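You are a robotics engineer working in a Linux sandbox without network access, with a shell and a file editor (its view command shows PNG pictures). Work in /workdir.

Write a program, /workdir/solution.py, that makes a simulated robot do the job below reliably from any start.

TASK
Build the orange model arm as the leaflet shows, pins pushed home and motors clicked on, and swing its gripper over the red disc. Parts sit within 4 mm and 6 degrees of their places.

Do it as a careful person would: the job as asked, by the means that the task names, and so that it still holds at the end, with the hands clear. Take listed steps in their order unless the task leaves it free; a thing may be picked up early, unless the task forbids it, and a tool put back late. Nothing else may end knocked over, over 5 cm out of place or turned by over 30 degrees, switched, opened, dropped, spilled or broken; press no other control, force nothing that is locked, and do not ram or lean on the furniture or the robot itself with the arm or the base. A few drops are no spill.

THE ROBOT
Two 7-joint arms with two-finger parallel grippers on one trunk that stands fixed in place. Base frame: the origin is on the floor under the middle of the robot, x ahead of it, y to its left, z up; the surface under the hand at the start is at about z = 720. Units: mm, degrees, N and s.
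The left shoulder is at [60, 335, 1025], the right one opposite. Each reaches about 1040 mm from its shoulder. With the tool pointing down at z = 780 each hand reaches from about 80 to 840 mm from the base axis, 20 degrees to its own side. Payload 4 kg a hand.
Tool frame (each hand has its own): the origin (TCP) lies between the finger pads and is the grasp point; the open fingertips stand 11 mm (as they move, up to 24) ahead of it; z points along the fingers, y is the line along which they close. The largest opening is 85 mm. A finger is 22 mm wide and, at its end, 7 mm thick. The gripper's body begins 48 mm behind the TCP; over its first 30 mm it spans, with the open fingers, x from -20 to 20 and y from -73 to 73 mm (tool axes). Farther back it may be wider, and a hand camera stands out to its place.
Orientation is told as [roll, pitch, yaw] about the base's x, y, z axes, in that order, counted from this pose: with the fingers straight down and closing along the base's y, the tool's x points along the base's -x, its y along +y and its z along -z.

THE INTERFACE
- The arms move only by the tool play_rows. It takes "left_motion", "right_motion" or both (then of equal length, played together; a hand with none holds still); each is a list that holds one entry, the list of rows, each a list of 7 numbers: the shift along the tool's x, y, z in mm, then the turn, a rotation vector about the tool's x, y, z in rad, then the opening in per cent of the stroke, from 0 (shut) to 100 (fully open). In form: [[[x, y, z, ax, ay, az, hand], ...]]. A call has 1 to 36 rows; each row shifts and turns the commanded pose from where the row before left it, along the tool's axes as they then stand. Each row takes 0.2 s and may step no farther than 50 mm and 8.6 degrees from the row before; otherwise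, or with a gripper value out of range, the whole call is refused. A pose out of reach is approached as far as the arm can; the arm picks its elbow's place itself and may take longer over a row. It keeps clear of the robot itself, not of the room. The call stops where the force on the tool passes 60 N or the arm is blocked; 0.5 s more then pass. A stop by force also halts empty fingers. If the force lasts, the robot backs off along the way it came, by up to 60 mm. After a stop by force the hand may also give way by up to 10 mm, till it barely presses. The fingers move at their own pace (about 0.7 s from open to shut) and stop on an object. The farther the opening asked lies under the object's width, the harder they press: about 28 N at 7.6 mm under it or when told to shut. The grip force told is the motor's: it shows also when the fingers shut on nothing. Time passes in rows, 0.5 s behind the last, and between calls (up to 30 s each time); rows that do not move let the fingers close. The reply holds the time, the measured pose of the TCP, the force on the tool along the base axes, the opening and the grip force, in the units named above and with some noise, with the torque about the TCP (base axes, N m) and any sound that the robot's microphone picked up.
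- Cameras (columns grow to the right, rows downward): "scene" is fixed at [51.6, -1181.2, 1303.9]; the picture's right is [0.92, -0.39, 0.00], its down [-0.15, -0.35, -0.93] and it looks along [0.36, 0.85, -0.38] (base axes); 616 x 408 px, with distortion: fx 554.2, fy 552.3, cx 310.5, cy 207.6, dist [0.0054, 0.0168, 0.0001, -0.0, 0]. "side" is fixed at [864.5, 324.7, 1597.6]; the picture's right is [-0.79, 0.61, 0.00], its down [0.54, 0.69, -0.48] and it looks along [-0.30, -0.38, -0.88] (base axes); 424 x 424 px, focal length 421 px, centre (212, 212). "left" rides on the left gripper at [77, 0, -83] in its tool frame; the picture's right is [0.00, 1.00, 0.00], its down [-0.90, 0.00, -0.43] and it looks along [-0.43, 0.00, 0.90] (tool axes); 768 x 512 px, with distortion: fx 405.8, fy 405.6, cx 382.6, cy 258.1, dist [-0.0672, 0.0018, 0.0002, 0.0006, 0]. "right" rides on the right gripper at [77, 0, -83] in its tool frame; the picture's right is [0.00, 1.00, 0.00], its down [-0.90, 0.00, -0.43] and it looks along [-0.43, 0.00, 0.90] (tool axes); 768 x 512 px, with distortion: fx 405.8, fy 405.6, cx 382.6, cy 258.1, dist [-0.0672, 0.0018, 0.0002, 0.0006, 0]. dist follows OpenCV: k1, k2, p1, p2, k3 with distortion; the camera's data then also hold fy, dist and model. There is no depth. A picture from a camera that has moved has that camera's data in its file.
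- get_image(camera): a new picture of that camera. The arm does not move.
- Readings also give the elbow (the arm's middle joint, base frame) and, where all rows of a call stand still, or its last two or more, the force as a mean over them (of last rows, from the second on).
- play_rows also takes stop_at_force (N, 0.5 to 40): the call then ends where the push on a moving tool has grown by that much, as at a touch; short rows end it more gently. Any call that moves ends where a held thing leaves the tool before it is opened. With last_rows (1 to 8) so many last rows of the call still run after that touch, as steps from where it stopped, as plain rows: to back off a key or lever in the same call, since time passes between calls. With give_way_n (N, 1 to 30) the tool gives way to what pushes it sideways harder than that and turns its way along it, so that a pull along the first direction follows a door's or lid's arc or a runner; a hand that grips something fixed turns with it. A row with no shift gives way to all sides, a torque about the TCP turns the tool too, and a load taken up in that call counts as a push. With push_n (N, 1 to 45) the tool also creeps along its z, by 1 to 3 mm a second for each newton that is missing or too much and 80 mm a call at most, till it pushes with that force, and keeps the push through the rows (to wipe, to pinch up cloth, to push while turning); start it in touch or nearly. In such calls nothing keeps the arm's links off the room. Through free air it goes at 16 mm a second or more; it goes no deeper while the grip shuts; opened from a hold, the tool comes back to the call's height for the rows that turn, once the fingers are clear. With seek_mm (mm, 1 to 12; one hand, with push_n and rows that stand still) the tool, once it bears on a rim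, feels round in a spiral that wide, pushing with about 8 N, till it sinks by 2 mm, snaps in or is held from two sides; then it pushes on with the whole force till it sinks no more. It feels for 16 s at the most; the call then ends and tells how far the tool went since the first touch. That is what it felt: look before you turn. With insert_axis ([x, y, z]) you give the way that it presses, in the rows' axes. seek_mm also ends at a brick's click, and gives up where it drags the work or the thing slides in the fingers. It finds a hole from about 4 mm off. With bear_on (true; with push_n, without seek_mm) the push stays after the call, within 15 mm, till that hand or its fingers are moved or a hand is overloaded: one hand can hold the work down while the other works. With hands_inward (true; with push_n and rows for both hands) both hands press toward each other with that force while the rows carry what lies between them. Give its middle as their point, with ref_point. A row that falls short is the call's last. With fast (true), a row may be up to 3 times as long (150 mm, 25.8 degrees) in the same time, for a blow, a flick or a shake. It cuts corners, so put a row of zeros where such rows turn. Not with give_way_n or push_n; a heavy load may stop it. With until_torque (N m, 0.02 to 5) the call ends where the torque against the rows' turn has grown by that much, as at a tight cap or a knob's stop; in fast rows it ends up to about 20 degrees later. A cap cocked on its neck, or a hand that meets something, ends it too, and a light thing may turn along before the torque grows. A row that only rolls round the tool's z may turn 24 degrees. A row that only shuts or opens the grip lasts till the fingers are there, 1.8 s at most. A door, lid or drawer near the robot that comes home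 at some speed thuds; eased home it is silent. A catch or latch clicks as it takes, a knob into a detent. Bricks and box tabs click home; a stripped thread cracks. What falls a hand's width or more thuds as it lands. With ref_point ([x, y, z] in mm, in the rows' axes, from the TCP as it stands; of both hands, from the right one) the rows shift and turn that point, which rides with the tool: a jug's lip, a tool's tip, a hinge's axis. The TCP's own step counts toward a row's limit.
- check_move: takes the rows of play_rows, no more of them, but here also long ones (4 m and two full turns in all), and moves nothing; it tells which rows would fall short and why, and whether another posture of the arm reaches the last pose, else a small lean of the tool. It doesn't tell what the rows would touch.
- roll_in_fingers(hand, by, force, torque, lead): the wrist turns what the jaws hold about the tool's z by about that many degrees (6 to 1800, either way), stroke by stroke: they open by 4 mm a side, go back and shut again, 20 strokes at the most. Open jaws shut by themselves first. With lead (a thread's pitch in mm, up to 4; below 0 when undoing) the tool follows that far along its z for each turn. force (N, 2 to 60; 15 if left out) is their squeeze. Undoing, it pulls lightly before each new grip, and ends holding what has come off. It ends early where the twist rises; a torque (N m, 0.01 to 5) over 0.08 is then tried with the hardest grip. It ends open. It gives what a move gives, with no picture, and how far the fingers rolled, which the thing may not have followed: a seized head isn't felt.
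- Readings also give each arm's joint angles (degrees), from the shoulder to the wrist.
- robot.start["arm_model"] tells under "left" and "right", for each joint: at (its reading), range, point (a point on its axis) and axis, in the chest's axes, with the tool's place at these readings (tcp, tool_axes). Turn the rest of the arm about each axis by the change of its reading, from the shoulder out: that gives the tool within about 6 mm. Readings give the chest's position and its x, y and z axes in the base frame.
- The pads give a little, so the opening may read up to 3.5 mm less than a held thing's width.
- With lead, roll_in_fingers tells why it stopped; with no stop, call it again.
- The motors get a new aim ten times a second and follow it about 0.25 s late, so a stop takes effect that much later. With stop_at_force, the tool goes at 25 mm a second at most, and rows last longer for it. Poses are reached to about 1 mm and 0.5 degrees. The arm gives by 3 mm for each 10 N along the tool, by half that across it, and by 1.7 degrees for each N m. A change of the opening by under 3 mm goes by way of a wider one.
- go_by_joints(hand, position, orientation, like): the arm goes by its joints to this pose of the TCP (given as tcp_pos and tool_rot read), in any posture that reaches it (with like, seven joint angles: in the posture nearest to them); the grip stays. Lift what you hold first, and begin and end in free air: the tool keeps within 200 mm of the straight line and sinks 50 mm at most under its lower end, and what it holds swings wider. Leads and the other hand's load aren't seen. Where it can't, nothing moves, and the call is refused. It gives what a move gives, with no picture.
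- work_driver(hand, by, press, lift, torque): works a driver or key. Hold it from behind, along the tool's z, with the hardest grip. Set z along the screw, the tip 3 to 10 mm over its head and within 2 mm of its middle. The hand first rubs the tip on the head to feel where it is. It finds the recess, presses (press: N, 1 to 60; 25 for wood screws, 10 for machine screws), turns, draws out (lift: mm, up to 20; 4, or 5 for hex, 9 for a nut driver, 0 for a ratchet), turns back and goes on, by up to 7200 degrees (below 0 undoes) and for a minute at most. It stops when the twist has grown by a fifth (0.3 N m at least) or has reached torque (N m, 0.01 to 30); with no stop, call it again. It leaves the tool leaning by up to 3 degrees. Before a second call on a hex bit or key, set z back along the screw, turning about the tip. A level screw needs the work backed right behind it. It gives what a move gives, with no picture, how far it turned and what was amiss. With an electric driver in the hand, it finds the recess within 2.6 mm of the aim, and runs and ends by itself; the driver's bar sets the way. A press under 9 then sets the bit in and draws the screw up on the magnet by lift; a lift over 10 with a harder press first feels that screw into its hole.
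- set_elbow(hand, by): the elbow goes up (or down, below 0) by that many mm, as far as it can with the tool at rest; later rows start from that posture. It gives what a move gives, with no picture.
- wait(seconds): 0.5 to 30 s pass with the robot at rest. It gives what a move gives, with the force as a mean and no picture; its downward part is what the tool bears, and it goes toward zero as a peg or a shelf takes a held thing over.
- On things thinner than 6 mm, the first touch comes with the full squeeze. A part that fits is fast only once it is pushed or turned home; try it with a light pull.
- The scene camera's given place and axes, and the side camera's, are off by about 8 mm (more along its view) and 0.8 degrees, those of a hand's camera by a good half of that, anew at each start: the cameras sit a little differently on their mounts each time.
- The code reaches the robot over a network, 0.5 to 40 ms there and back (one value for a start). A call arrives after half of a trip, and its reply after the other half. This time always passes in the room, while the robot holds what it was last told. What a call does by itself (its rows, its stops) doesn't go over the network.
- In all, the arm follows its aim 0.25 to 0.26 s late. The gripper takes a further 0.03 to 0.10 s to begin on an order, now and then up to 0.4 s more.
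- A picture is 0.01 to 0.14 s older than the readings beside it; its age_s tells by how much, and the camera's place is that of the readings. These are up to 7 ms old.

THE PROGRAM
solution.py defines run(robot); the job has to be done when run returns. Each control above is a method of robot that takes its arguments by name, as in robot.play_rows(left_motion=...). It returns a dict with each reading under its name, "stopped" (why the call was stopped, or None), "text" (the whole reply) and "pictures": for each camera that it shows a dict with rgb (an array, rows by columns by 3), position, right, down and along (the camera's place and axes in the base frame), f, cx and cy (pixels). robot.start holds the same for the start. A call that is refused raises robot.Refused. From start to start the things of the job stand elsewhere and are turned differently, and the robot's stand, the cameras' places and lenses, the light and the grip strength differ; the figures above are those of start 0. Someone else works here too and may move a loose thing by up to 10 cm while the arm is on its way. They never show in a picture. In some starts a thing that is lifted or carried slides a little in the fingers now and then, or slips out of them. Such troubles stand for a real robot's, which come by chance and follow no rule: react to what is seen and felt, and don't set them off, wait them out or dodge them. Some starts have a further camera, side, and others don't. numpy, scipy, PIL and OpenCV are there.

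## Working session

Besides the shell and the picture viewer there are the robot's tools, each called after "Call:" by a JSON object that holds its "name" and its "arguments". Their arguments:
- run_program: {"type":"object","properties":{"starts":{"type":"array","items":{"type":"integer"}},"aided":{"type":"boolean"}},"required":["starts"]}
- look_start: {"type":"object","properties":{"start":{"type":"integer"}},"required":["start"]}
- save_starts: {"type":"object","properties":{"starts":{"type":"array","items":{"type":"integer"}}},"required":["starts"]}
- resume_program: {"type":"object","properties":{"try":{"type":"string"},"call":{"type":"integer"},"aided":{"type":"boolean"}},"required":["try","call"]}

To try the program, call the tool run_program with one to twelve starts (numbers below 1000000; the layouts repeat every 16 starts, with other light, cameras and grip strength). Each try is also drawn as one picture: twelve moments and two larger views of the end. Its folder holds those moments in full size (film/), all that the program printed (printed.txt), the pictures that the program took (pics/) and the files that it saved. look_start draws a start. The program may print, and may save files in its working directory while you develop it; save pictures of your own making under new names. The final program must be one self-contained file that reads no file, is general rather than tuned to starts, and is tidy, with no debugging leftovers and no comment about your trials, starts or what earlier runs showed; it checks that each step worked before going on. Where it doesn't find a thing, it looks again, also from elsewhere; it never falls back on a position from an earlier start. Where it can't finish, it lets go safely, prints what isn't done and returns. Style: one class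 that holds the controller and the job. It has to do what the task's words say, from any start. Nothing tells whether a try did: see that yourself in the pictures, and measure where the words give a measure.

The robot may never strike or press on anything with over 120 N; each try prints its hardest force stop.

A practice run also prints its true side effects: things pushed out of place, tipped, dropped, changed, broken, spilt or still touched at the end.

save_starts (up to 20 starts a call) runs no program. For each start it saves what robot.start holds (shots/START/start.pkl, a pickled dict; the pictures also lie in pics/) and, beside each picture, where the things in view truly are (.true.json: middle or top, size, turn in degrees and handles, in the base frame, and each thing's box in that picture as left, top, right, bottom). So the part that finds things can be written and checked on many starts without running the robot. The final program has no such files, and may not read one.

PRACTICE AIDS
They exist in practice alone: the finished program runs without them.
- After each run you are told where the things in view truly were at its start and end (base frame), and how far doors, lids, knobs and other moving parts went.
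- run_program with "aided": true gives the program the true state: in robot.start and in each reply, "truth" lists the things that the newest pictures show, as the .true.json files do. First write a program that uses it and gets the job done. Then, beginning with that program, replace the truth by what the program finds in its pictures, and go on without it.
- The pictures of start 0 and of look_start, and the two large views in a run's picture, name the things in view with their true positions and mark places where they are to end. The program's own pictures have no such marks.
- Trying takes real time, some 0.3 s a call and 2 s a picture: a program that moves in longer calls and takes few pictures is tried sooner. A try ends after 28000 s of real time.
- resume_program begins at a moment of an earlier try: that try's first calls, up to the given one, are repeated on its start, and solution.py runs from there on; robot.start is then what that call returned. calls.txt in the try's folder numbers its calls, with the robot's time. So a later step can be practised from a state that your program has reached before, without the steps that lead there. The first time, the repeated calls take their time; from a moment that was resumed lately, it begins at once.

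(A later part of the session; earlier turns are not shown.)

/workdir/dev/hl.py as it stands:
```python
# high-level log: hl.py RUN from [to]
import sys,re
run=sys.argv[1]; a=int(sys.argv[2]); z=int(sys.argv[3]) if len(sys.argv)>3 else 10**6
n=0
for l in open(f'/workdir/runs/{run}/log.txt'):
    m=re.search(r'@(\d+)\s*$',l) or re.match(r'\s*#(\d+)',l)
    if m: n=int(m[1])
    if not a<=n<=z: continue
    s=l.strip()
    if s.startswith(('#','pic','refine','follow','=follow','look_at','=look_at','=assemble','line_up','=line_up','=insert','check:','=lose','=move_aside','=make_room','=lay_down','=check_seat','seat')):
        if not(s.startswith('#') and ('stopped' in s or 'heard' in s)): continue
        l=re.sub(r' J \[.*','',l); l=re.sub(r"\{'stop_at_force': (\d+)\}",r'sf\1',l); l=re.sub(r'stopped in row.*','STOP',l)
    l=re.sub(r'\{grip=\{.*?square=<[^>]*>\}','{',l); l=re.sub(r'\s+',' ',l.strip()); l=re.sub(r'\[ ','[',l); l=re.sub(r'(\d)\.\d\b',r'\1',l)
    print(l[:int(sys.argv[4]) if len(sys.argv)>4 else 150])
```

Call:
{"name": "run_program", "arguments": {"starts": [1,2,4,5,6,7,8,9,10,11,12,13]}}

```text
start 1: the program ran to its end; ended at 1107 s after 647 calls; force stops 0; side effects: none; picture: runs/024_start1/film.png
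truly, at the start (base frame, mm): disc post middle [700.0, -406.0, 754.0], turned 8.0 degrees; disc cradle middle [620.0, -450.0, 730.0], turned 62.0 degrees; model disc middle [740.0, -310.0, 729.0], turned -52.0 degrees; arm pedestal middle [488.0, -2.0, 743.0], turned 36.0 degrees; arm turret middle [799.0, -30.0, 748.0], turned 16.0 degrees; lower arm middle [862.0, 136.0, 734.0], turned 21.0 degrees; joint pin middle [766.0, 165.0, 740.0], turned -90.0 degrees; forearm middle [828.0, -333.0, 742.0], turned -93.0 degrees; joint pin middle [765.0, 95.0, 739.0], turned -90.0 degrees; model gripper middle [742.0, 221.0, 760.0], turned -154.0 degrees; cable conduit middle [527.0, -182.0, 743.0], turned -161.0 degrees; model motor middle [529.0, 129.0, 735.0], turned -153.0 degrees; model motor middle [606.0, 109.0, 735.0], turned -100.0 degrees
truly, at the end (base frame, mm): disc post middle [676.0, -185.0, 764.0], turned -129.0 degrees; disc cradle middle [677.0, -185.0, 800.0], turned -24.0 degrees; model disc middle [677.0, -184.0, 813.0], turned 64.0 degrees; arm pedestal middle [676.0, -40.0, 753.0], turned 18.0 degrees; arm turret middle [677.0, -32.0, 782.0], turned -93.0 degrees; lower arm middle [676.0, -37.0, 847.0], turned -92.0 degrees; joint pin middle [667.0, -44.0, 796.0], turned -100.0 degrees; forearm middle [677.0, -87.0, 907.0], turned -90.0 degrees; joint pin middle [668.0, -31.0, 897.0], turned -71.0 degrees; model gripper middle [678.0, -185.0, 889.0], turned -90.0 degrees; cable conduit middle [677.0, -109.0, 934.0], turned -90.0 degrees; model motor middle [678.0, -8.0, 793.0], turned -151.0 degrees; model motor middle [677.0, -30.0, 936.0], turned -115.0 degrees; green lead middle [543.0, -605.0, 723.0]; green plug middle [650.0, -568.0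, 728.0], turned -90.0 degrees; planet gear middle [656.0, 610.0, 736.0], turned -90.0 degrees
DROP pedestal 15 51 [554. -15. 808.]
The pedestal slipped out of the fingers.
DROP cradle 4 48 [ 622. -436.  855.]
The cradle slipped out of the fingers.
DROP black motor 0 18 [530. 126. 844.]
The black motor slipped out of the fingers.
DROP forearm 2 22 [ 822. -356.  910.]
The forearm slipped out of the fingers.
The arm is built, and its gripper hangs over the disc.
built 13 real 2229 robot 1451

start 2: the program ran to its end; ended at 2076 s after 893 calls; force stops 0; side effects: am hose on the floor; picture: runs/024_start2/film.png
truly, at the start (base frame, mm): disc post middle [469.0, -101.0, 754.0], turned 162.0 degrees; disc cradle middle [389.0, -407.0, 730.0], turned 103.0 degrees; model disc middle [501.0, -508.0, 729.0], turned -94.0 degrees; arm pedestal middle [469.0, 30.0, 743.0], turned 79.0 degrees; arm turret middle [469.0, 150.0, 748.0], turned -31.0 degrees; lower arm middle [624.0, 188.0, 734.0], turned 70.0 degrees; joint pin middle [666.0, 115.0, 740.0], turned -90.0 degrees; forearm middle [692.0, -451.0, 742.0], turned 6.0 degrees; joint pin middle [665.0, 45.0, 739.0], turned -90.0 degrees; model gripper middle [383.0, 122.0, 760.0], turned -4.0 degrees; cable conduit middle [409.0, -149.0, 743.0], turned 179.0 degrees; model motor middle [424.0, -40.0, 735.0], turned 94.0 degrees; model motor middle [603.0, 128.0, 735.0], turned 15.0 degrees; planet gear middle [556.0, 560.0, 736.0], turned -90.0 degrees
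truly, at the end (base frame, mm): disc post middle [576.0, -235.0, 764.0], turned -176.0 degrees; disc cradle middle [648.0, -197.0, 736.0], turned -85.0 degrees; model disc middle [680.0, -149.0, 729.0], turned 142.0 degrees; arm pedestal middle [576.0, -90.0, 753.0], turned 155.0 degrees; arm turret middle [580.0, -82.0, 782.0], turned -115.0 degrees; lower arm middle [578.0, -86.0, 848.0], turned -115.0 degrees; joint pin middle [567.0, -89.0, 797.0], turned 64.0 degrees; forearm middle [558.0, -130.0, 909.0], turned -115.0 degrees; joint pin middle [574.0, -75.0, 897.0], turned -115.0 degrees; model gripper middle [383.0, 122.0, 760.0], turned -4.0 degrees; cable conduit middle [247.0, -233.0, 8.0], turned 127.0 degrees; model motor middle [590.0, -61.0, 793.0], turned 128.0 degrees; model motor middle [582.0, -78.0, 936.0], turned -71.0 degrees; green lead middle [443.0, -655.0, 723.0]; green plug middle [550.0, -618.0, 728.0], turned -90.0 degrees; green plug middle [550.0, -692.0, 728.0], turned -90.0 degrees
DROP post 3 13 [ 534. -182.  831.]
The post slipped out of the fingers.
DROP turret 1 52 [480. 143. 891.]
The turret slipped out of the fingers.
DROP cradle 29 54 [ 504. -301.  855.]
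The cradle slipped out of the fingers.
DROP forearm 19 31 [ 592. -166.  972.]
The forearm slipped out of the fingers.
Stopped: the conduit was not found.
Not done: the conduit; the gripper; the swing over the disc.
built 11 real 3998 robot 2303

start 4: the program ran to its end; ended at 1086 s after 625 calls; force stops 0; side effects: none; picture: runs/024_start4/film.png
truly, at the start (base frame, mm): disc post middle [707.0, -39.0, 754.0], turned -15.0 degrees; disc cradle middle [463.0, -346.0, 730.0], turned -86.0 degrees; model disc middle [425.0, -214.0, 729.0], turned 166.0 degrees; arm pedestal middle [389.0, 211.0, 743.0], turned -95.0 degrees; arm turret middle [488.0, 151.0, 748.0], turned -12.0 degrees; lower arm middle [490.0, -34.0, 734.0], turned 3.0 degrees; joint pin middle [666.0, 215.0, 740.0], turned -90.0 degrees; forearm middle [692.0, -195.0, 742.0], turned -117.0 degrees; joint pin middle [665.0, 145.0, 739.0], turned -90.0 degrees; model gripper middle [712.0, 52.0, 760.0], turned -11.0 degrees; cable conduit middle [403.0, -62.0, 743.0], turned 49.0 degrees; model motor middle [427.0, 27.0, 735.0], turned 79.0 degrees; model motor middle [556.0, -231.0, 735.0], turned -30.0 degrees; green plug middle [550.0, -518.0, 728.0], turned -90.0 degrees; model arm leaflet middle [901.0, -20.0, 853.0], turned -90.0 degrees
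truly, at the end (base frame, mm): disc post middle [576.0, -134.0, 764.0], turned -164.0 degrees; disc cradle middle [576.0, -135.0, 800.0], turned 31.0 degrees; model disc middle [576.0, -134.0, 813.0], turned -89.0 degrees; arm pedestal middle [576.0, 10.0, 753.0], turned -68.0 degrees; arm turret middle [577.0, 18.0, 782.0], turned -93.0 degrees; lower arm middle [577.0, 13.0, 847.0], turned -91.0 degrees; joint pin middle [568.0, 7.0, 797.0], turned -88.0 degrees; forearm middle [577.0, -37.0, 907.0], turned -90.0 degrees; joint pin middle [568.0, 19.0, 897.0], turned -88.0 degrees; model gripper middle [577.0, -135.0, 889.0], turned -90.0 degrees; cable conduit middle [577.0, -59.0, 934.0], turned 90.0 degrees; model motor middle [578.0, 42.0, 793.0], turned 126.0 degrees; model motor middle [577.0, 20.0, 936.0], turned 124.0 degrees; green lead middle [443.0, -555.0, 723.0]; green plug middle [550.0, -518.0, 728.0], turned -90.0 degrees; green plug middle [550.0, -592.0, 728.0], turned -90.0 degrees
DROP pedestal 6 23 [501. 144. 868.]
The pedestal slipped out of the fingers.
DROP post 5 17 [ 622. -102.  820.]
The post slipped out of the fingers.
DROP disc 0 25 [ 425. -214.  833.]
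The disc slipped out of the fingers.
DROP lower arm 25 34 [489. -57. 861.]
The lower arm slipped out of the fingers.
The arm is built, and its gripper hangs over the disc.
built 13 real 2303 robot 1400

start 5: the program ran to its end; ended at 769 s after 310 calls; force stops 0; side effects: none; picture: runs/024_start5/film.png
truly, at the start (base frame, mm): disc post middle [513.0, -90.0, 754.0], turned 50.0 degrees; disc cradle middle [756.0, -154.0, 730.0], turned 8.0 degrees; model disc middle [488.0, -312.0, 729.0], turned 111.0 degrees; arm pedestal middle [516.0, 114.0, 743.0], turned 54.0 degrees; arm turret middle [495.0, -8.0, 748.0], turned 11.0 degrees; lower arm middle [774.0, -9.0, 734.0], turned -142.0 degrees; joint pin middle [716.0, 215.0, 740.0], turned -90.0 degrees; forearm middle [679.0, -335.0, 742.0], turned 76.0 degrees; joint pin middle [715.0, 145.0, 739.0], turned -90.0 degrees; model gripper middle [492.0, 189.0, 760.0], turned -21.0 degrees; cable conduit middle [597.0, -281.0, 743.0], turned 79.0 degrees; model motor middle [510.0, 298.0, 735.0], turned 20.0 degrees; model motor middle [490.0, -244.0, 735.0], turned 163.0 degrees
truly, at the end (base frame, mm): disc post middle [626.0, -135.0, 764.0], turned -110.0 degrees; disc cradle middle [626.0, -136.0, 800.0], turned 79.0 degrees; model disc middle [492.0, -233.0, 729.0], turned -23.0 degrees; arm pedestal middle [626.0, 10.0, 753.0], turned 53.0 degrees; arm turret middle [630.0, 17.0, 782.0], turned -115.0 degrees; lower arm middle [774.0, -9.0, 734.0], turned -142.0 degrees; joint pin middle [716.0, 215.0, 740.0], turned -90.0 degrees; forearm middle [679.0, -335.0, 742.0], turned 76.0 degrees; joint pin middle [715.0, 145.0, 739.0], turned -90.0 degrees; model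 gripper middle [492.0, 189.0, 760.0], turned -21.0 degrees; cable conduit middle [597.0, -281.0, 743.0], turned 79.0 degrees; model motor middle [640.0, 39.0, 793.0], turned 85.0 degrees; model motor middle [458.0, -204.0, 735.0], turned -163.0 degrees; green lead middle [493.0, -555.0, 723.0]; green plug middle [600.0, -518.0, 728.0], turned -90.0 degrees; green plug middle [600.0, -592.0, 728.0], turned -90.0 degrees
DROP pedestal 15 30 [597.  37. 839.]
The pedestal slipped out of the fingers.
DROP disc 5 16 [ 557. -224.  866.]
The disc slipped out of the fingers.
Stopped: the disc was not found.
Not done: the disc; the lower arm; the shoulder pin; the forearm; the blue motor; the elbow pin; the conduit; the gripper; the swing over the disc.
built 5 real 1941 robot 831

start 6: the program ran to its end; ended at 1180 s after 661 calls; force stops 0; side effects: none; picture: runs/024_start6/film.png
truly, at the start (base frame, mm): disc post middle [428.0, -20.0, 754.0], turned -83.0 degrees; disc cradle middle [452.0, -190.0, 730.0], turned -41.0 degrees; model disc middle [531.0, -346.0, 729.0], turned -24.0 degrees; arm pedestal middle [756.0, 61.0, 743.0], turned -60.0 degrees; arm turret middle [497.0, 230.0, 748.0], turned 98.0 degrees; lower arm middle [497.0, 48.0, 734.0], turned -109.0 degrees; joint pin middle [715.0, 265.0, 740.0], turned -90.0 degrees; forearm middle [749.0, -187.0, 742.0], turned -79.0 degrees; joint pin middle [715.0, 195.0, 739.0], turned -90.0 degrees; model gripper middle [558.0, 333.0, 760.0], turned 33.0 degrees; cable conduit middle [650.0, -356.0, 743.0], turned 62.0 degrees; model motor middle [454.0, 17.0, 735.0], turned -2.0 degrees; model motor middle [454.0, -87.0, 735.0], turned -78.0 degrees
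truly, at the end (base frame, mm): disc post middle [626.0, -85.0, 764.0], turned -78.0 degrees; disc cradle middle [626.0, -85.0, 800.0], turned 81.0 degrees; model disc middle [626.0, -85.0, 813.0], turned -56.0 degrees; arm pedestal middle [626.0, 60.0, 753.0], turned -85.0 degrees; arm turret middle [627.0, 68.0, 782.0], turned -94.0 degrees; lower arm middle [627.0, 63.0, 847.0], turned 88.0 degrees; joint pin middle [617.0, 57.0, 797.0], turned -94.0 degrees; forearm middle [626.0, 13.0, 907.0], turned -91.0 degrees; joint pin middle [618.0, 69.0, 898.0], turned -90.0 degrees; model gripper middle [626.0, -85.0, 889.0], turned 89.0 degrees; cable conduit middle [626.0, -9.0, 934.0], turned 90.0 degrees; model motor middle [629.0, 92.0, 793.0], turned -167.0 degrees; model motor middle [627.0, 70.0, 936.0], turned 109.0 degrees; green lead middle [493.0, -505.0, 723.0]; yellow lead middle [493.0, -640.0, 723.0]; green plug middle [600.0, -542.0, 728.0], turned -90.0 degrees
DROP pedestal 0 12 [754.  64. 807.]
The pedestal slipped out of the fingers.
DROP turret 11 43 [533. 188. 890.]
The turret slipped out of the fingers.
The disc slipped out of the fingers.
DROP forearm 1 16 [703. -67. 861.]
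The forearm slipped out of the fingers.
DROP blue motor 15 45 [509. -37. 993.]
The blue motor slipped out of the fingers.
The arm is built, and its gripper hangs over the disc.
built 13 real 2385 robot 1538

start 7: the program ran to its end; ended at 959 s after 581 calls; force stops 0; side effects: none; picture: runs/024_start7/film.png
truly, at the start (base frame, mm): disc post middle [636.0, -260.0, 754.0], turned -152.0 degrees; disc cradle middle [604.0, -377.0, 730.0], turned 47.0 degrees; model disc middle [501.0, -332.0, 729.0], turned 95.0 degrees; arm pedestal middle [416.0, 77.0, 743.0], turned 103.0 degrees; arm turret middle [455.0, 291.0, 748.0], turned -177.0 degrees; lower arm middle [765.0, 213.0, 734.0], turned 44.0 degrees; joint pin middle [666.0, 215.0, 740.0], turned -90.0 degrees; forearm middle [724.0, -230.0, 742.0], turned -104.0 degrees; joint pin middle [665.0, 145.0, 739.0], turned -90.0 degrees; model gripper middle [552.0, 306.0, 760.0], turned 151.0 degrees; cable conduit middle [414.0, -81.0, 743.0], turned 1.0 degrees; model motor middle [729.0, 31.0, 735.0], turned -92.0 degrees; model motor middle [685.0, 38.0, 735.0], turned 1.0 degrees; model arm leaflet middle [892.0, -104.0, 853.0], turned -88.0 degrees
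truly, at the end (base frame, mm): disc post middle [576.0, -134.0, 764.0], turned 54.0 degrees; disc cradle middle [577.0, -135.0, 800.0], turned -31.0 degrees; model disc middle [577.0, -135.0, 813.0], turned -101.0 degrees; arm pedestal middle [576.0, 10.0, 753.0], turned 23.0 degrees; arm turret middle [577.0, 18.0, 782.0], turned -94.0 degrees; lower arm middle [576.0, 13.0, 847.0], turned -92.0 degrees; joint pin middle [564.0, 6.0, 796.0], turned -94.0 degrees; forearm middle [577.0, -37.0, 907.0], turned -90.0 degrees; joint pin middle [568.0, 20.0, 897.0], turned -92.0 degrees; model gripper middle [577.0, -136.0, 889.0], turned 90.0 degrees; cable conduit middle [577.0, -59.0, 934.0], turned -90.0 degrees; model motor middle [578.0, 42.0, 793.0], turned -140.0 degrees; model motor middle [577.0, 20.0, 936.0], turned -16.0 degrees; green lead middle [443.0, -555.0, 723.0]; green plug middle [550.0, -518.0, 728.0], turned -90.0 degrees; green plug middle [550.0, -592.0, 728.0], turned -90.0 degrees
DROP pedestal 12 50 [462.  58. 809.]
The pedestal slipped out of the fingers.
DROP disc 0 30 [ 501. -332.  834.]
The disc slipped out of the fingers.
DROP forearm 11 22 [ 553.   18. 1008.]
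The forearm slipped out of the fingers.
DROP conduit 6 31 [ 421.  -79. 1001.]
The conduit slipped out of the fingers.
Stopped: there is no room for the hand at the seat of the shoulder pin.
Not done: the shoulder pin; the swing over the disc.
built 13 real 1984 robot 1290

start 8: the program ran to its end; ended at 1173 s after 688 calls; force stops 0; side effects: none; picture: runs/024_start8/film.png
truly, at the start (base frame, mm): disc post middle [415.0, -146.0, 754.0], turned -152.0 degrees; disc cradle middle [391.0, -331.0, 730.0], turned 61.0 degrees; model disc middle [415.0, -456.0, 729.0], turned 101.0 degrees; arm pedestal middle [451.0, 125.0, 743.0], turned -88.0 degrees; arm turret middle [407.0, 224.0, 748.0], turned 96.0 degrees; lower arm middle [389.0, -1.0, 734.0], turned 85.0 degrees; joint pin middle [666.0, 165.0, 740.0], turned -90.0 degrees; forearm middle [671.0, -302.0, 742.0], turned -90.0 degrees; joint pin middle [665.0, 95.0, 739.0], turned -90.0 degrees; model gripper middle [542.0, -273.0, 760.0], turned -91.0 degrees; cable conduit middle [737.0, -257.0, 743.0], turned 124.0 degrees; model motor middle [378.0, -77.0, 735.0], turned -178.0 degrees; model motor middle [695.0, -147.0, 735.0], turned 41.0 degrees; green plug middle [550.0, -568.0, 728.0], turned -90.0 degrees; green lead middle [443.0, -605.0, 723.0]; green plug middle [550.0, -642.0, 728.0], turned -90.0 degrees
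truly, at the end (base frame, mm): disc post middle [576.0, -185.0, 764.0], turned 148.0 degrees; disc cradle middle [576.0, -184.0, 800.0], turned -130.0 degrees; model disc middle [576.0, -185.0, 813.0], turned 17.0 degrees; arm pedestal middle [576.0, -40.0, 753.0], turned -27.0 degrees; arm turret middle [577.0, -32.0, 782.0], turned -94.0 degrees; lower arm middle [576.0, -37.0, 847.0], turned -92.0 degrees; joint pin middle [567.0, -44.0, 797.0], turned -93.0 degrees; forearm middle [576.0, -87.0, 907.0], turned -90.0 degrees; joint pin middle [568.0, -29.0, 898.0], turned -92.0 degrees; model gripper middle [576.0, -186.0, 889.0], turned -90.0 degrees; cable conduit middle [576.0, -109.0, 934.0], turned 90.0 degrees; model motor middle [579.0, -8.0, 793.0], turned -19.0 degrees; model motor middle [577.0, -30.0, 936.0], turned -101.0 degrees; green lead middle [443.0, -605.0, 723.0]; green plug middle [550.0, -568.0, 728.0], turned -90.0 degrees; planet gear middle [556.0, 610.0, 736.0], turned -90.0 degrees
DROP turret 12 43 [460. 146. 890.]
The turret slipped out of the fingers.
DROP lower arm 27 43 [465. -46. 841.]
The lower arm slipped out of the fingers.
DROP forearm 8 20 [ 618. -230.  971.]
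The forearm slipped out of the fingers.
DROP conduit 10 39 [ 615. -334.  927.]
The conduit slipped out of the fingers.
The arm is built, and its gripper hangs over the disc.
built 13 real 2438 robot 1590

start 9: the program ran to its end; ended at 1030 s after 602 calls; force stops 0; side effects: none; picture: runs/024_start9/film.png
truly, at the start (base frame, mm): disc post middle [668.0, -337.0, 754.0], turned -128.0 degrees; disc cradle middle [766.0, -380.0, 730.0], turned 58.0 degrees; model disc middle [494.0, -297.0, 729.0], turned -124.0 degrees; arm pedestal middle [455.0, 204.0, 743.0], turned 32.0 degrees; arm turret middle [395.0, 306.0, 748.0], turned 8.0 degrees; lower arm middle [692.0, 41.0, 735.0], turned 76.0 degrees; joint pin middle [666.0, 215.0, 740.0], turned -90.0 degrees; forearm middle [683.0, -132.0, 742.0], turned -109.0 degrees; joint pin middle [665.0, 145.0, 739.0], turned -90.0 degrees; model gripper middle [688.0, 279.0, 760.0], turned 76.0 degrees; cable conduit middle [422.0, -213.0, 743.0], turned 175.0 degrees; model motor middle [474.0, -50.0, 735.0], turned -150.0 degrees; model motor middle [465.0, 84.0, 735.0], turned -121.0 degrees; planet gear middle [556.0, 660.0, 736.0], turned -90.0 degrees; model arm leaflet middle [902.0, -98.0, 853.0], turned -96.0 degrees; planet gear middle [646.0, 660.0, 736.0], turned -68.0 degrees
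truly, at the end (base frame, mm): disc post middle [576.0, -135.0, 764.0], turned 80.0 degrees; disc cradle middle [576.0, -135.0, 800.0], turned -116.0 degrees; model disc middle [576.0, -135.0, 813.0], turned -16.0 degrees; arm pedestal middle [576.0, 10.0, 753.0], turned 0.0 degrees; arm turret middle [577.0, 18.0, 782.0], turned -94.0 degrees; lower arm middle [576.0, 13.0, 847.0], turned 88.0 degrees; joint pin middle [567.0, 6.0, 796.0], turned -96.0 degrees; forearm middle [576.0, -37.0, 907.0], turned -90.0 degrees; joint pin middle [568.0, 20.0, 897.0], turned -93.0 degrees; model gripper middle [577.0, -135.0, 889.0], turned 90.0 degrees; cable conduit middle [577.0, -59.0, 934.0], turned 90.0 degrees; model motor middle [578.0, 42.0, 793.0], turned 80.0 degrees; model motor middle [577.0, 20.0, 936.0], turned 109.0 degrees; green lead middle [443.0, -555.0, 723.0]; green plug middle [550.0, -518.0, 728.0], turned -90.0 degrees; green plug middle [550.0, -592.0, 728.0], turned -90.0 degrees
DROP pedestal 14 53 [491. 146. 869.]
The pedestal slipped out of the fingers.
DROP turret 0 30 [407. 308. 859.]
The turret slipped out of the fingers.
DROP lower arm 7 27 [631.  13. 895.]
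The lower arm slipped out of the fingers.
DROP elbow pin 4 24 [623. 183. 886.]
The elbow pin slipped out of the fingers.
The arm is built, and its gripper hangs over the disc.
built 13 real 2108 robot 1368

start 10: the program ran to its end; ended at 577 s after 260 calls; force stops 0; side effects: none; picture: runs/024_start10/film.png
truly, at the start (base frame, mm): disc post middle [692.0, -42.0, 754.0], turned -68.0 degrees; disc cradle middle [504.0, -540.0, 730.0], turned -30.0 degrees; model disc middle [502.0, -433.0, 729.0], turned 33.0 degrees; arm pedestal middle [433.0, 106.0, 743.0], turned 86.0 degrees; arm turret middle [714.0, 188.0, 748.0], turned -167.0 degrees; lower arm middle [398.0, -29.0, 734.0], turned -36.0 degrees; joint pin middle [666.0, 115.0, 740.0], turned -90.0 degrees; forearm middle [681.0, -325.0, 742.0], turned 70.0 degrees; joint pin middle [665.0, 45.0, 739.0], turned -90.0 degrees; model gripper middle [737.0, -111.0, 760.0], turned -165.0 degrees; cable conduit middle [411.0, -206.0, 743.0], turned 128.0 degrees; model motor middle [494.0, -194.0, 735.0], turned 84.0 degrees; model motor middle [397.0, -442.0, 735.0], turned 137.0 degrees
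truly, at the end (base frame, mm): disc post middle [576.0, -234.0, 764.0], turned 53.0 degrees; disc cradle middle [504.0, -540.0, 730.0], turned -30.0 degrees; model disc middle [502.0, -433.0, 729.0], turned 33.0 degrees; arm pedestal middle [576.0, -90.0, 753.0], turned 91.0 degrees; arm turret middle [576.0, -2.0, 744.0], turned -111.0 degrees; lower arm middle [398.0, -29.0, 734.0], turned -36.0 degrees; joint pin middle [666.0, 115.0, 740.0], turned -90.0 degrees; forearm middle [681.0, -325.0, 742.0], turned 70.0 degrees; joint pin middle [665.0, 45.0, 739.0], turned -90.0 degrees; model gripper middle [737.0, -111.0, 760.0], turned -165.0 degrees; cable conduit middle [411.0, -206.0, 743.0], turned 128.0 degrees; model motor middle [494.0, -194.0, 735.0], turned 84.0 degrees; model motor middle [397.0, -442.0, 735.0], turned 137.0 degrees; planet gear middle [556.0, 560.0, 736.0], turned -90.0 degrees; sun gear middle [556.0, 650.0, 753.0], turned -90.0 degrees; green plug middle [550.0, -618.0, 728.0], turned -90.0 degrees
DROP turret 11 21 [574. -94. 890.]
The turret slipped out of the fingers.
Stopped: the turret would not go on.
Not done: the turret; the cradle; the black motor; the disc; the lower arm; the shoulder pin; the forearm; the blue motor; the elbow pin; the conduit; the gripper; the swing over the disc.
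built 2 real 1379 robot 637

start 11: the program ran to its end; ended at 1002 s after 611 calls; force stops 0; side effects: none; picture: runs/024_start11/film.png
truly, at the start (base frame, mm): disc post middle [487.0, -400.0, 754.0], turned -11.0 degrees; disc cradle middle [549.0, -309.0, 730.0], turned -165.0 degrees; model disc middle [669.0, -291.0, 729.0], turned 116.0 degrees; arm pedestal middle [726.0, 282.0, 743.0], turned 9.0 degrees; arm turret middle [523.0, 299.0, 748.0], turned 32.0 degrees; lower arm middle [526.0, 19.0, 734.0], turned 13.0 degrees; joint pin middle [716.0, 215.0, 740.0], turned -90.0 degrees; forearm middle [785.0, -273.0, 742.0], turned -79.0 degrees; joint pin middle [715.0, 145.0, 739.0], turned -90.0 degrees; model gripper middle [455.0, 54.0, 760.0], turned -47.0 degrees; cable conduit middle [527.0, 166.0, 743.0], turned 57.0 degrees; model motor middle [437.0, 228.0, 735.0], turned -150.0 degrees; model motor middle [512.0, -208.0, 735.0], turned 101.0 degrees; green plug middle [600.0, -518.0, 728.0], turned -90.0 degrees
truly, at the end (base frame, mm): disc post middle [626.0, -134.0, 764.0], turned -129.0 degrees; disc cradle middle [626.0, -135.0, 800.0], turned 56.0 degrees; model disc middle [626.0, -134.0, 813.0], turned -20.0 degrees; arm pedestal middle [626.0, 10.0, 753.0], turned -93.0 degrees; arm turret middle [627.0, 18.0, 782.0], turned -94.0 degrees; lower arm middle [627.0, 13.0, 847.0], turned -92.0 degrees; joint pin middle [618.0, 6.0, 797.0], turned -94.0 degrees; forearm middle [627.0, -37.0, 907.0], turned -90.0 degrees; joint pin middle [618.0, 19.0, 898.0], turned -87.0 degrees; model gripper middle [627.0, -135.0, 889.0], turned 90.0 degrees; cable conduit middle [627.0, -59.0, 934.0], turned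 90.0 degrees; model motor middle [629.0, 42.0, 793.0], turned -64.0 degrees; model motor middle [627.0, 20.0, 936.0], turned -111.0 degrees; green lead middle [493.0, -555.0, 723.0]; green plug middle [600.0, -518.0, 728.0], turned -90.0 degrees; green plug middle [600.0, -592.0, 728.0], turned -90.0 degrees
DROP pedestal 10 19 [626.  12. 838.]
The pedestal slipped out of the fingers.
DROP turret 16 43 [574. 171. 890.]
The turret slipped out of the fingers.
DROP lower arm 1 33 [525.   8. 862.]
The lower arm slipped out of the fingers.
DROP gripper 24 33 [ 568. -118. 1070.]
The gripper slipped out of the fingers.
The arm is built, and its gripper hangs over the disc.
built 13 real 2205 robot 1331

start 12: the program ran to its end; ended at 1022 s after 619 calls; force stops 0; side effects: none; picture: runs/024_start12/film.png
truly, at the start (base frame, mm): disc post middle [761.0, -360.0, 754.0], turned 30.0 degrees; disc cradle middle [555.0, -343.0, 730.0], turned 65.0 degrees; model disc middle [674.0, -424.0, 729.0], turned -32.0 degrees; arm pedestal middle [501.0, -36.0, 743.0], turned -64.0 degrees; arm turret middle [464.0, 247.0, 748.0], turned -163.0 degrees; lower arm middle [800.0, 34.0, 734.0], turned -11.0 degrees; joint pin middle [716.0, 215.0, 740.0], turned -90.0 degrees; forearm middle [750.0, -158.0, 742.0], turned -125.0 degrees; joint pin middle [715.0, 145.0, 739.0], turned -90.0 degrees; model gripper middle [583.0, 310.0, 760.0], turned 156.0 degrees; cable conduit middle [454.0, 95.0, 743.0], turned -130.0 degrees; model motor middle [429.0, -81.0, 735.0], turned -12.0 degrees; model motor middle [508.0, -167.0, 735.0], turned 93.0 degrees
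truly, at the end (base frame, mm): disc post middle [626.0, -135.0, 764.0], turned 139.0 degrees; disc cradle middle [627.0, -135.0, 800.0], turned -67.0 degrees; model disc middle [627.0, -135.0, 813.0], turned 103.0 degrees; arm pedestal middle [626.0, 10.0, 753.0], turned 13.0 degrees; arm turret middle [627.0, 18.0, 782.0], turned -93.0 degrees; lower arm middle [627.0, 13.0, 847.0], turned -92.0 degrees; joint pin middle [618.0, 6.0, 797.0], turned -96.0 degrees; forearm middle [627.0, -37.0, 907.0], turned -90.0 degrees; joint pin middle [618.0, 20.0, 898.0], turned -89.0 degrees; model gripper middle [627.0, -135.0, 889.0], turned 90.0 degrees; cable conduit middle [626.0, -59.0, 934.0], turned -90.0 degrees; model motor middle [629.0, 42.0, 793.0], turned 162.0 degrees; model motor middle [627.0, 20.0, 936.0], turned 126.0 degrees; green lead middle [493.0, -555.0, 723.0]; green plug middle [600.0, -518.0, 728.0], turned -90.0 degrees; green plug middle [600.0, -592.0, 728.0], turned -90.0 degrees
DROP cradle 2 31 [ 554. -343.  856.]
The cradle slipped out of the fingers.
DROP lower arm 6 22 [694. -17. 895.]
The lower arm slipped out of the fingers.
DROP forearm 5 23 [645. -90. 969.]
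The forearm slipped out of the fingers.
DROP blue motor 11 26 [ 529.  -84. 1039.]
The blue motor slipped out of the fingers.
The arm is built, and its gripper hangs over the disc.
built 13 real 2369 robot 1379

start 13: the program ran to its end; ended at 1034 s after 604 calls; force stops 0; side effects: none; picture: runs/024_start13/film.png
truly, at the start (base frame, mm): disc post middle [436.0, 29.0, 754.0], turned -60.0 degrees; disc cradle middle [518.0, -332.0, 730.0], turned 136.0 degrees; model disc middle [418.0, -378.0, 729.0], turned 123.0 degrees; arm pedestal middle [458.0, 261.0, 743.0], turned -126.0 degrees; arm turret middle [848.0, 237.0, 748.0], turned 139.0 degrees; lower arm middle [600.0, 188.0, 738.0], turned 110.0 degrees; joint pin middle [716.0, 215.0, 740.0], turned -90.0 degrees; forearm middle [721.0, -257.0, 742.0], turned -92.0 degrees; joint pin middle [715.0, 145.0, 739.0], turned -90.0 degrees; model gripper middle [476.0, -49.0, 760.0], turned -97.0 degrees; cable conduit middle [607.0, 84.0, 743.0], turned -175.0 degrees; model motor middle [741.0, -82.0, 735.0], turned -142.0 degrees; model motor middle [551.0, -227.0, 735.0], turned -29.0 degrees
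truly, at the end (base frame, mm): disc post middle [626.0, -134.0, 764.0], turned -40.0 degrees; disc cradle middle [626.0, -134.0, 800.0], turned -31.0 degrees; model disc middle [626.0, -134.0, 813.0], turned 7.0 degrees; arm pedestal middle [626.0, 10.0, 753.0], turned 155.0 degrees; arm turret middle [627.0, 19.0, 782.0], turned -93.0 degrees; lower arm middle [627.0, 13.0, 847.0], turned 88.0 degrees; joint pin middle [618.0, 7.0, 797.0], turned 68.0 degrees; forearm middle [627.0, -37.0, 907.0], turned -90.0 degrees; joint pin middle [618.0, 21.0, 897.0], turned -71.0 degrees; model gripper middle [628.0, -135.0, 889.0], turned 90.0 degrees; cable conduit middle [627.0, -59.0, 934.0], turned 90.0 degrees; model motor middle [628.0, 42.0, 793.0], turned -132.0 degrees; model motor middle [627.0, 20.0, 936.0], turned 83.0 degrees; green lead middle [493.0, -555.0, 723.0]; green plug middle [600.0, -518.0, 728.0], turned -90.0 degrees; green plug middle [600.0, -592.0, 728.0], turned -90.0 degrees
The post slipped out of the fingers.
DROP turret 13 25 [664.  73. 862.]
The turret slipped out of the fingers.
DROP cradle 13 20 [ 633. -149.  876.]
The cradle slipped out of the fingers.
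DROP lower arm 3 28 [543. 171. 847.]
The lower arm slipped out of the fingers.
DROP shoulder pin 9 30 [609. 206. 812.]
The shoulder pin slipped out of the fingers.
The arm is built, and its gripper hangs over the disc.
built 13 real 2231 robot 1367
```

```bash
cd /workdir; cut -c1-190 /tmp/m1.txt; grep -n "squeeze( shoulder" -A22 runs/024_start7/log.txt | sed -E 's/ J \[.*//; s/\s+/ /g' | cut -c1-200 | head -40; grep -n "^inspect" -A60 runs/024_start7/log.txt | grep -E "refine|lose|squeeze|check_seat|clear" | sed -E 's/\s+/ /g' | cut -c1-160
```

```text
   ok | black motor s0 L13 down[1. 0. 0.] at [608.  60.] gap 1 plate | RAKE aside(conduit) aside() l15/6.8 laid aside() l15/3.5 passTrue -> r0/1.2 540s
   ok | black motor s1 L7 down[0. 0. 1.] at [776.  58.] gap 2 leaflet |  l30/3.6 passTrue -> r0/1.2 152s
   ok | black motor s2 L13 down[1. 0. 0.] at [756.  97.] gap 24 stand |  l15/2.7 passTrue -> r0/1.2 102s
   ok | black motor s6 L7 down[1. 0. 0.] at [774.  51.] gap 3 leaflet |  l21/3.2 -> l75/6.7 61s
   ok | black motor s7 L15 down[0. 0. 1.] at [631.   9.] gap 1 plate |  l0/6.3 passTrue -> r0/1.0 390s
   ok | black motor s8 L11 down[0. 0. 1.] at [701. 106.] gap 16 elbow pin |  l15/1.2 passTrue -> r0/1.2 249s
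   ok | black motor s9 L6 down[1. 0. 0.] at [582. -34.] gap 1 plate |  l0/3.5 passTrue -> r15/1.7 183s
   ok | black motor s10 L12 down[1. 0. 0.] at [523. -57.] gap 25 plate |  l15/2.4 -> l75/6.1 60s
   ok | black motor s12 L9 down[0. 0. 1.] at [665. -49.] gap 16 forearm |  l15/1.8 passTrue -> r0/1.2 196s
   ok | black motor s13 L14 down[0. 0. 1.] at [686. 138.] gap 11 plate |  l30/1.7 passTrue -> r15/2.5 241s
   STUCK the black motor lies where no  | black motor s15 L14 down[ 0.  0. -1.] at [645.  98.] gap 1 plate |  190s
   ok | black motor s16 L8 down[1. 0. 0.] at [625. -56.] gap 1 plate |  r15/5.3 laid aside() l30/0.7 -> l60/3.3 95s
   ok | black motor s17 L11 down[1. 0. 0.] at [451. 110.] gap 32 gripper |  l15/2.7 passTrue -> r0/1.3 50s
   ok | black motor s19 L9 down[0. 0. 1.] at [622. -52.] gap 1 plate |  l15/2.1 passTrue -> r0/1.2 97s
black motor ok 19 / 20 raked 1 mean 134.2s
   ok | blue motor s1 L7 down[0. 0. 1.] at [734.  64.] gap 44 leaflet |  l15/1.2 passTrue -> r0/1.0 127s
<string>:7: UserWarning: Gimbal lock detected. Setting third angle to zero since it is not possible to uniquely determine all angles.
   ok | blue motor s7 L15 down[0. 0. 1.] at [521. -28.] gap 1 plate |  l15/1.9 passTrue -> r0/0.8 102s
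   ok | blue motor s8 L11 down[0. 0. 1.] at [700.  41.] gap 3 plate |  l30/4.4 passTrue -> r30/0.8 45s
   ok | blue motor s12 L9 down[0. 0. 1.] at [656. -42.] gap 9 plate |  l15/3.4 passTrue -> r30/1.6 142s
   ok | blue motor s13 L14 down[0. 0. 1.] at [662.   1.] gap 1 plate |  r15/3.8 passTrue -> l0/0.7 78s
   ok | blue motor s19 L9 down[0. 0. 1.] at [613. -64.] gap 1 plate |  r15/2.0 passTrue -> l0/0.8 117s
blue motor ok 20 / 20 raked 0 mean 39.8s
turret ok 20 / 20 raked 0 mean 3.1s
elbow pin ok 20 / 20 raked 0 mean 19.8s
   ok | gripper s1 L7 down[-0.  0.  1.] at [604. 311.] gap 49 stand |  l30/1.7 passTrue -> r0/0.1 76s
   STUCK the gripper lies where no hand | gripper s8 L11 down[-0.  0.  1.] at [635. -57.] gap 1 plate |  32s
   ok | gripper s12 L9 down[-0.  0.  1.] at [730. 236.] gap 22 stand |  l30/1.7 passTrue -> r0/0.1 77s
gripper ok 19 / 20 raked 0 mean 18.6s
   ok | post s3 L12 down[1.  0.  0.1] at [ 924. -287.] gap 2 leaflet | RAKE aside() r26/6.0 passTrue -> l30/1.2 24s
612: squeeze( shoulder pin ) @312
613- approach( shoulder pin [{pose=<[ 0. 8.3 -1. ] [90. 0. 0.]> width=74 cost=0 spares=[0] square=<[ 0. 8.3 -1. ] [90. 0. 0.]>} {pose=<[ 0. 12.3 -1. ] [90. 0. 0.]> width=74 cost=1 spares=[0] square=<[
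614- #314 529s/3.4 l 15 [439.3, 520.3, 1109.2] [-0.2, 0.1, 70.1] F [0.3, 0.9, -0.2] w 42.1 0.2
615- #315 530s/1.0 r 2 [440.2, -518.8, 1114.2] [-0.1, -0.1, -70.0] F [0.07, 0.24, -0.15] w 74.7 0.1
616- #317 538s/5.3 r 33 [533.9, -35.8, 852.8] [0.0, -44.4, 65.3] F [-0.5, 0.5, 0.6] w 74.7 0.1
617- pic v318r
618- follow( turret ) @318
619- refine turret 0.86 1.06 <[576.5 10.8 754. ] [ -0.1 -0.7 -114.7]> d [-0. 0.2 0. ] [ 0.1 -0.4 0.4]
620- =follow 0.86 cpu 0.6
621- #319 540s/2.4 r 5 {'stop_at_force': 6} [552.0, -4.5, 818.3] [0.0, -44.4, 65.4] F [0.4, -0.2, 0.3] w 74.7 0.0
622- #320 542s/1.7 r 2 {'stop_at_force': 6} [555.3, 5.5, 806.6] [0.4, -44.6, 64.7] F [0.2, -0.3, -1.1] w 74.7 0.1
623- #321 542s/0.8 r 1 {'stop_at_force': 6} [558.2, 9.1, 803.3] [-0.3, -44.3, 65.7] F [0.6, -0.1, 1.1] w 74.7 0.0
624- #322 543s/0.8 r 1 {'stop_at_force': 6} [557.3, 9.8, 803.9] [0.5, -44.2, 64.8] F [-0.1, 0.5, 0.1] w 74.7 0.0
625- #323 544s/0.7 r 1 {'stop_at_force': 6} [556.9, 8.5, 802.6] [0.1, -44.6, 65.1] F [0.7, 0.1, -0.1] w 74.7 0.1
626- =approach right cpu 5.7
627- #324 546s/1.7 r 6 {'stop_at_force': 3} [575.8, 0.2, 803.0] [0.1, -44.6, 65.1] F [-0.6, 0.6, 0.3] w 74.7 0.3
628- #325 547s/1.3 r 3 [563.1, 1.9, 806.9] [0.1, -44.6, 65.1] F [0.2, -0.3, 0.1] w 74.7 0.2
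629- #326 548s/3.5 r 2 [563.3, 1.8, 807.3] [0.1, -44.6, 65.5] F [0.23, 0.05, 0.23] w 47.5 20.7
630- #327 550s/1.9 r 2 [563.3, 1.7, 807.3] [0.1, -44.6, 65.5] F [-0.04, -0.12, 0.08] w 68.3 0.1
631- #328 551s/1.2 r 3 [555.6, -14.6, 824.8] [0.1, -44.6, 65.5] F [0.0, 0.4, 0.5] w 68.3 0.1
632- #329 552s/1.2 r 3 [542.5, -42.9, 858.7] [0.1, -44.6, 65.5] F [-0.4, -0.7, 1.0] w 68.3 0.1
633- pic v330r
634- follow( pedestal [1 1 0.03 1 1 3] ) @330
--
1193: squeeze( shoulder pin ) @579
1194- approach( shoulder pin [{pose=<[ 0. 8.3 -1. ] [90. 0. 0.]> width=74 cost=0 spares=[0] square=<[ 0. 8.3 -1. ] [90. 0. 0.]>} {pose=<[ 0. 12.3 -1. ] [90. 0. 0.]> width=74 cost=1 spares=[0] square=<
1195- clear_seat( shoulder pin <[560.2 6.9 796.9] [-89.7 -0.2 -93.3]> [{pose=<[ 0. 8.3 -1. ] [90. 0. 0.]> width=74 cost=0 spares=[0] square=<[ 0. 8.3 -1. ] [90. 0. 0.]>} {pose=<[ 0. 12.3 -1. ] [90. 0.
1196->> Stopped: there is no room for the hand at the seat of the shoulder pin.
1197->> Not done: the shoulder pin; the swing over the disc.
1198- #581 959s/4.0 r 23 [440.0, -520.6, 1112.6] [-0.1, 0.0, -70.0] F [-0.2, 0.5, 0.2] w 85.1 0.0
1199-swing left 0.36082374398557704
1200- seat pedestal [0. 0.4 0.5] <[576.3 10.1 730.2] [ -0.1 -0.5 -89.8]>
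1201- seat post [-0. 0.6 0.3] <[ 576.6 -134.7 730.2] [ 0.3 0. -89.7]>
1202- seat turret [-0. 0.6 0.5] <[576.6 9.8 754. ] [ 0.3 -0.2 -93.3]>
1203- seat cradle [0.2 0.7 0.2] <[ 576.9 -134.6 790.4] [ 0.5 0.1 -90. ]>
1204- seat black motor [-0.2 1. 1.5] <[578.8 42. 777.6] [ 0.1 1.2 -93.2]>
1205- seat disc [0.4 0.8 1.3] <[ 576.5 -135.4 803.9] [ 0. -1.1 -90. ]>
1206- seat lower arm [-0.1 0.5 0.6] <[576.8 13. 847.5] [ 0.3 0.3 -92.9]>
1207- seat forearm [-0.4 0.2 2.3] <[577. 19.9 884.8] [ 0.7 -0.3 -90.7]>
1208- seat blue motor [0.6 0.5 0.4] <[577.1 20.1 921.3] [ 0.3 -0. -90.4]>
1141- refine pedestal 0.89 0.82 <[576.3 10.1 730.2] [ -0.1 -0.5 -89.8]> d [ 0.4 -0.2 0. ] [ 0.1 0.4 -0.3]
1144- refine post 0.75 1.16 <[ 576.6 -134.7 730.2] [ 0.3 0. -89.7]> d [-0.2 0.2 0. ] [ 0.2 0.1 -0.2]
1147- refine turret 0.79 1.32 <[576.6 9.8 754. ] [ 0.4 -0.1 -92.7]> d [-0.2 0.5 -0. ] [ 0.5 0.1 -8.4]
1150- refine cradle 0.61 0.46 <[ 576.9 -134.6 790.4] [ 0.5 0.1 -90. ]> d [0.3 0.8 0.2] [-0.2 -0.2 -0. ]
1153- refine black motor 0.73 1.01 <[578.5 42. 777.7] [ 0.2 1.3 -92.7]> d [ 1. 0.5 -0. ] [-0. -0.3 -0.1]
1156- refine disc 0.80 1.76 <[ 576.5 -135.4 803.9] [ 0. -1.1 -90. ]> d [ 0. -0.4 0.4] [-0.4 1.4 -0.1]
1159- refine lower arm 0.74 1.12 <[576.6 12.9 847.5] [ 0.4 0.4 -92.4]> d [-2. -0.4 -0.1] [-0.1 -0.6 4.2]
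1162- refine shoulder pin 0.68 1.20 <[556.9 6.1 796. ] [-89.2 -0.1 -92.2]> d [ 0.8 0.9 -3.2] [ 0.4 -0.6 -0. ]
1165- refine forearm 0.42 1.25 <[576.9 19.6 885.2] [ 1.6 -0.1 -91.3]> d [2.7 0.6 0.2] [ 0.6 -0.9 2.8]
1166- refine forearm 0.68 1.24 <[576.8 19.8 884.8] [ 0.7 -0.2 -90.2]> d [ 2.5 -1.8 -0.3] [-0.2 -1. -0.6]
1167- refine forearm 0.17 1.33 <[577.6 21.5 884.4] [ 0.9 0.3 -84.8]> d [ 0.7 -0.1 -0.7] [-0.1 -0.6 0.3]
1170- refine blue motor 0.83 1.60 <[576.8 19.9 921.3] [ 0.4 0.1 -89.9]> d [0.4 0.6 0.7] [-0.7 0.3 0.3]
1173- refine elbow pin 0.70 1.08 <[560.1 20.7 896.8] [-89.1 -0.2 -90. ]> d [-0.5 1. -0.2] [ 0.3 -0. 0. ]
1176- refine conduit 0.76 1.80 <[576.8 -59.1 910.7] [ 0.4 -0.2 -90.2]> d [1.1 0.3 0.1] [-0.3 0.1 0. ]
1179- refine gripper 0.85 1.30 <[ 576.9 -135.6 849.2] [ 0.2 -0.1 -89.9]> d [-0.5 0.5 0.9] [-1. -1.5 0.2]
1181- check_seat( shoulder pin ) @579
1183- refine turret 0.80 1.41 <[576.6 9.8 754. ] [ 0.3 -0.2 -93.3]> d [ 0. 0. -0.] [-0.1 -0.1 -0.6]
1185- refine shoulder pin 0.63 1.24 <[555.8 6.3 795.8] [-89. -0.2 -92.6]> d [0.9 1.1 2.7] [ 0.7 -0.7 -0. ]
```

```bash
cd /workdir && python3 dev/hl.py 024_start10 100 270 140 | head -60
```

```text
=take True cpu 0
insert( turret left { pose=<[574 -94 807] [-179 0 -114]> opening=52 hover=70.00 cost=0.90 twin=<[0. 0. 0.] [0. 0. 0.]>} ) @101
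>> DROP turret 11 21 [574. -94. 890.]
#103 184s/9 l 21 [570, -94, 859] [0, -0, 65] F [0.04, 0.02, -0.35] w 0 28 heard: thud
>> The turret slipped out of the fingers.
assemble( turret ) @103
find( turret ) @103
recognise( turret [v107l] ) = {pose=<[600 -17. 751] [105 -14 -109]> score=0.91 share=1.00} cpu 7
recognise( turret [v107l v110l] ) = {pose=<[599 -17 753] [105 -14 -109]> score=0.87 share=1.40} cpu 18
=find None cpu 35
assemble( turret ) @110
plan_passing( turret left ) = None cpu 0
plan_passing( turret right ) = None cpu 0
plan( turret <[575 -90 753] [0. 0. -115.]> ) = None cpu 4
plan( turret <[575 -90 753] [0. 0. -115.]> ) = None cpu 0
move_aside( turret ) @110
rake( turret ) @110
#119 225s/2 r 6 sf3 [594, -13, 804] [0, -0, -0] F [0, -0, 0] w 0 32 STOP
lose( turret ) @122
=rake None cpu 0
assemble( turret ) @122
find( turret ) @122
recognise( turret [v126r] ) = {pose=<[600 -16 751] [105 -14 -109]> score=0.84 share=0.99} cpu 10
recognise( turret [v126r v129r] ) = {pose=<[599 -17 753] [105 -15. -109]> score=0.88 share=1.41} cpu 10
=find None cpu 27
assemble( turret ) @129
plan_passing( turret left ) = None cpu 0
plan_passing( turret right ) = None cpu 0
plan( turret <[575 -90 753] [0. 0. -115.]> ) = None cpu 1
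plan( turret <[575 -90 753] [0. 0. -115.]> ) = None cpu 0
move_aside( turret ) @129
rake( turret ) @129
#138 268s/1 r 6 sf3 [594, -11, 804] [0, -0, -150] F [-0, -0, 0] w 0 33 STOP
lose( turret ) @141
=rake None cpu 1
assemble( turret ) @141
find( turret ) @141
recognise( turret [v145r] ) = {pose=<[598 -17 751] [105 -15 -109]> score=0.91 share=1.00} cpu 6
recognise( turret [v145r v148r] ) = {pose=<[599 -17 753] [105 -14 -109]> score=0.90 share=1.41} cpu 14
=find None cpu 27
assemble( turret ) @148
plan_passing( turret left ) = None cpu 0
plan_passing( turret right ) = None cpu 0
plan( turret <[575 -90 753] [0. 0. -115.]> ) = None cpu 4
plan( turret <[575 -90 753] [0. 0. -115.]> ) = None cpu 0
move_aside( turret ) @148
rake( turret ) @148
#158 315s/2 r 6 sf3 [592, -12, 804] [0, 0, 0] F [-1, -0, 1] w 0 31 STOP
lose( turret ) @161
=rake None cpu 2
assemble( turret ) @161
find( turret ) @161
recognise( turret [v165r] ) = {pose=<[600 -16 751] [105 -14 -109]> score=0.83 share=0.99} cpu 8
recognise( turret [v165r v168r] ) = {pose=<[599 -17 753] [105 -14 -109]> score=0.89 share=1.41} cpu 21
=find None cpu 40
assemble( turret ) @168
plan_passing( turret left ) = None cpu 0
plan_passing( turret right ) = None cpu 0
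plan( turret <[575 -90 753] [0. 0. -115.]> ) = None cpu 6
plan( turret <[575 -90 753] [0. 0. -115.]> ) = None cpu 0
```

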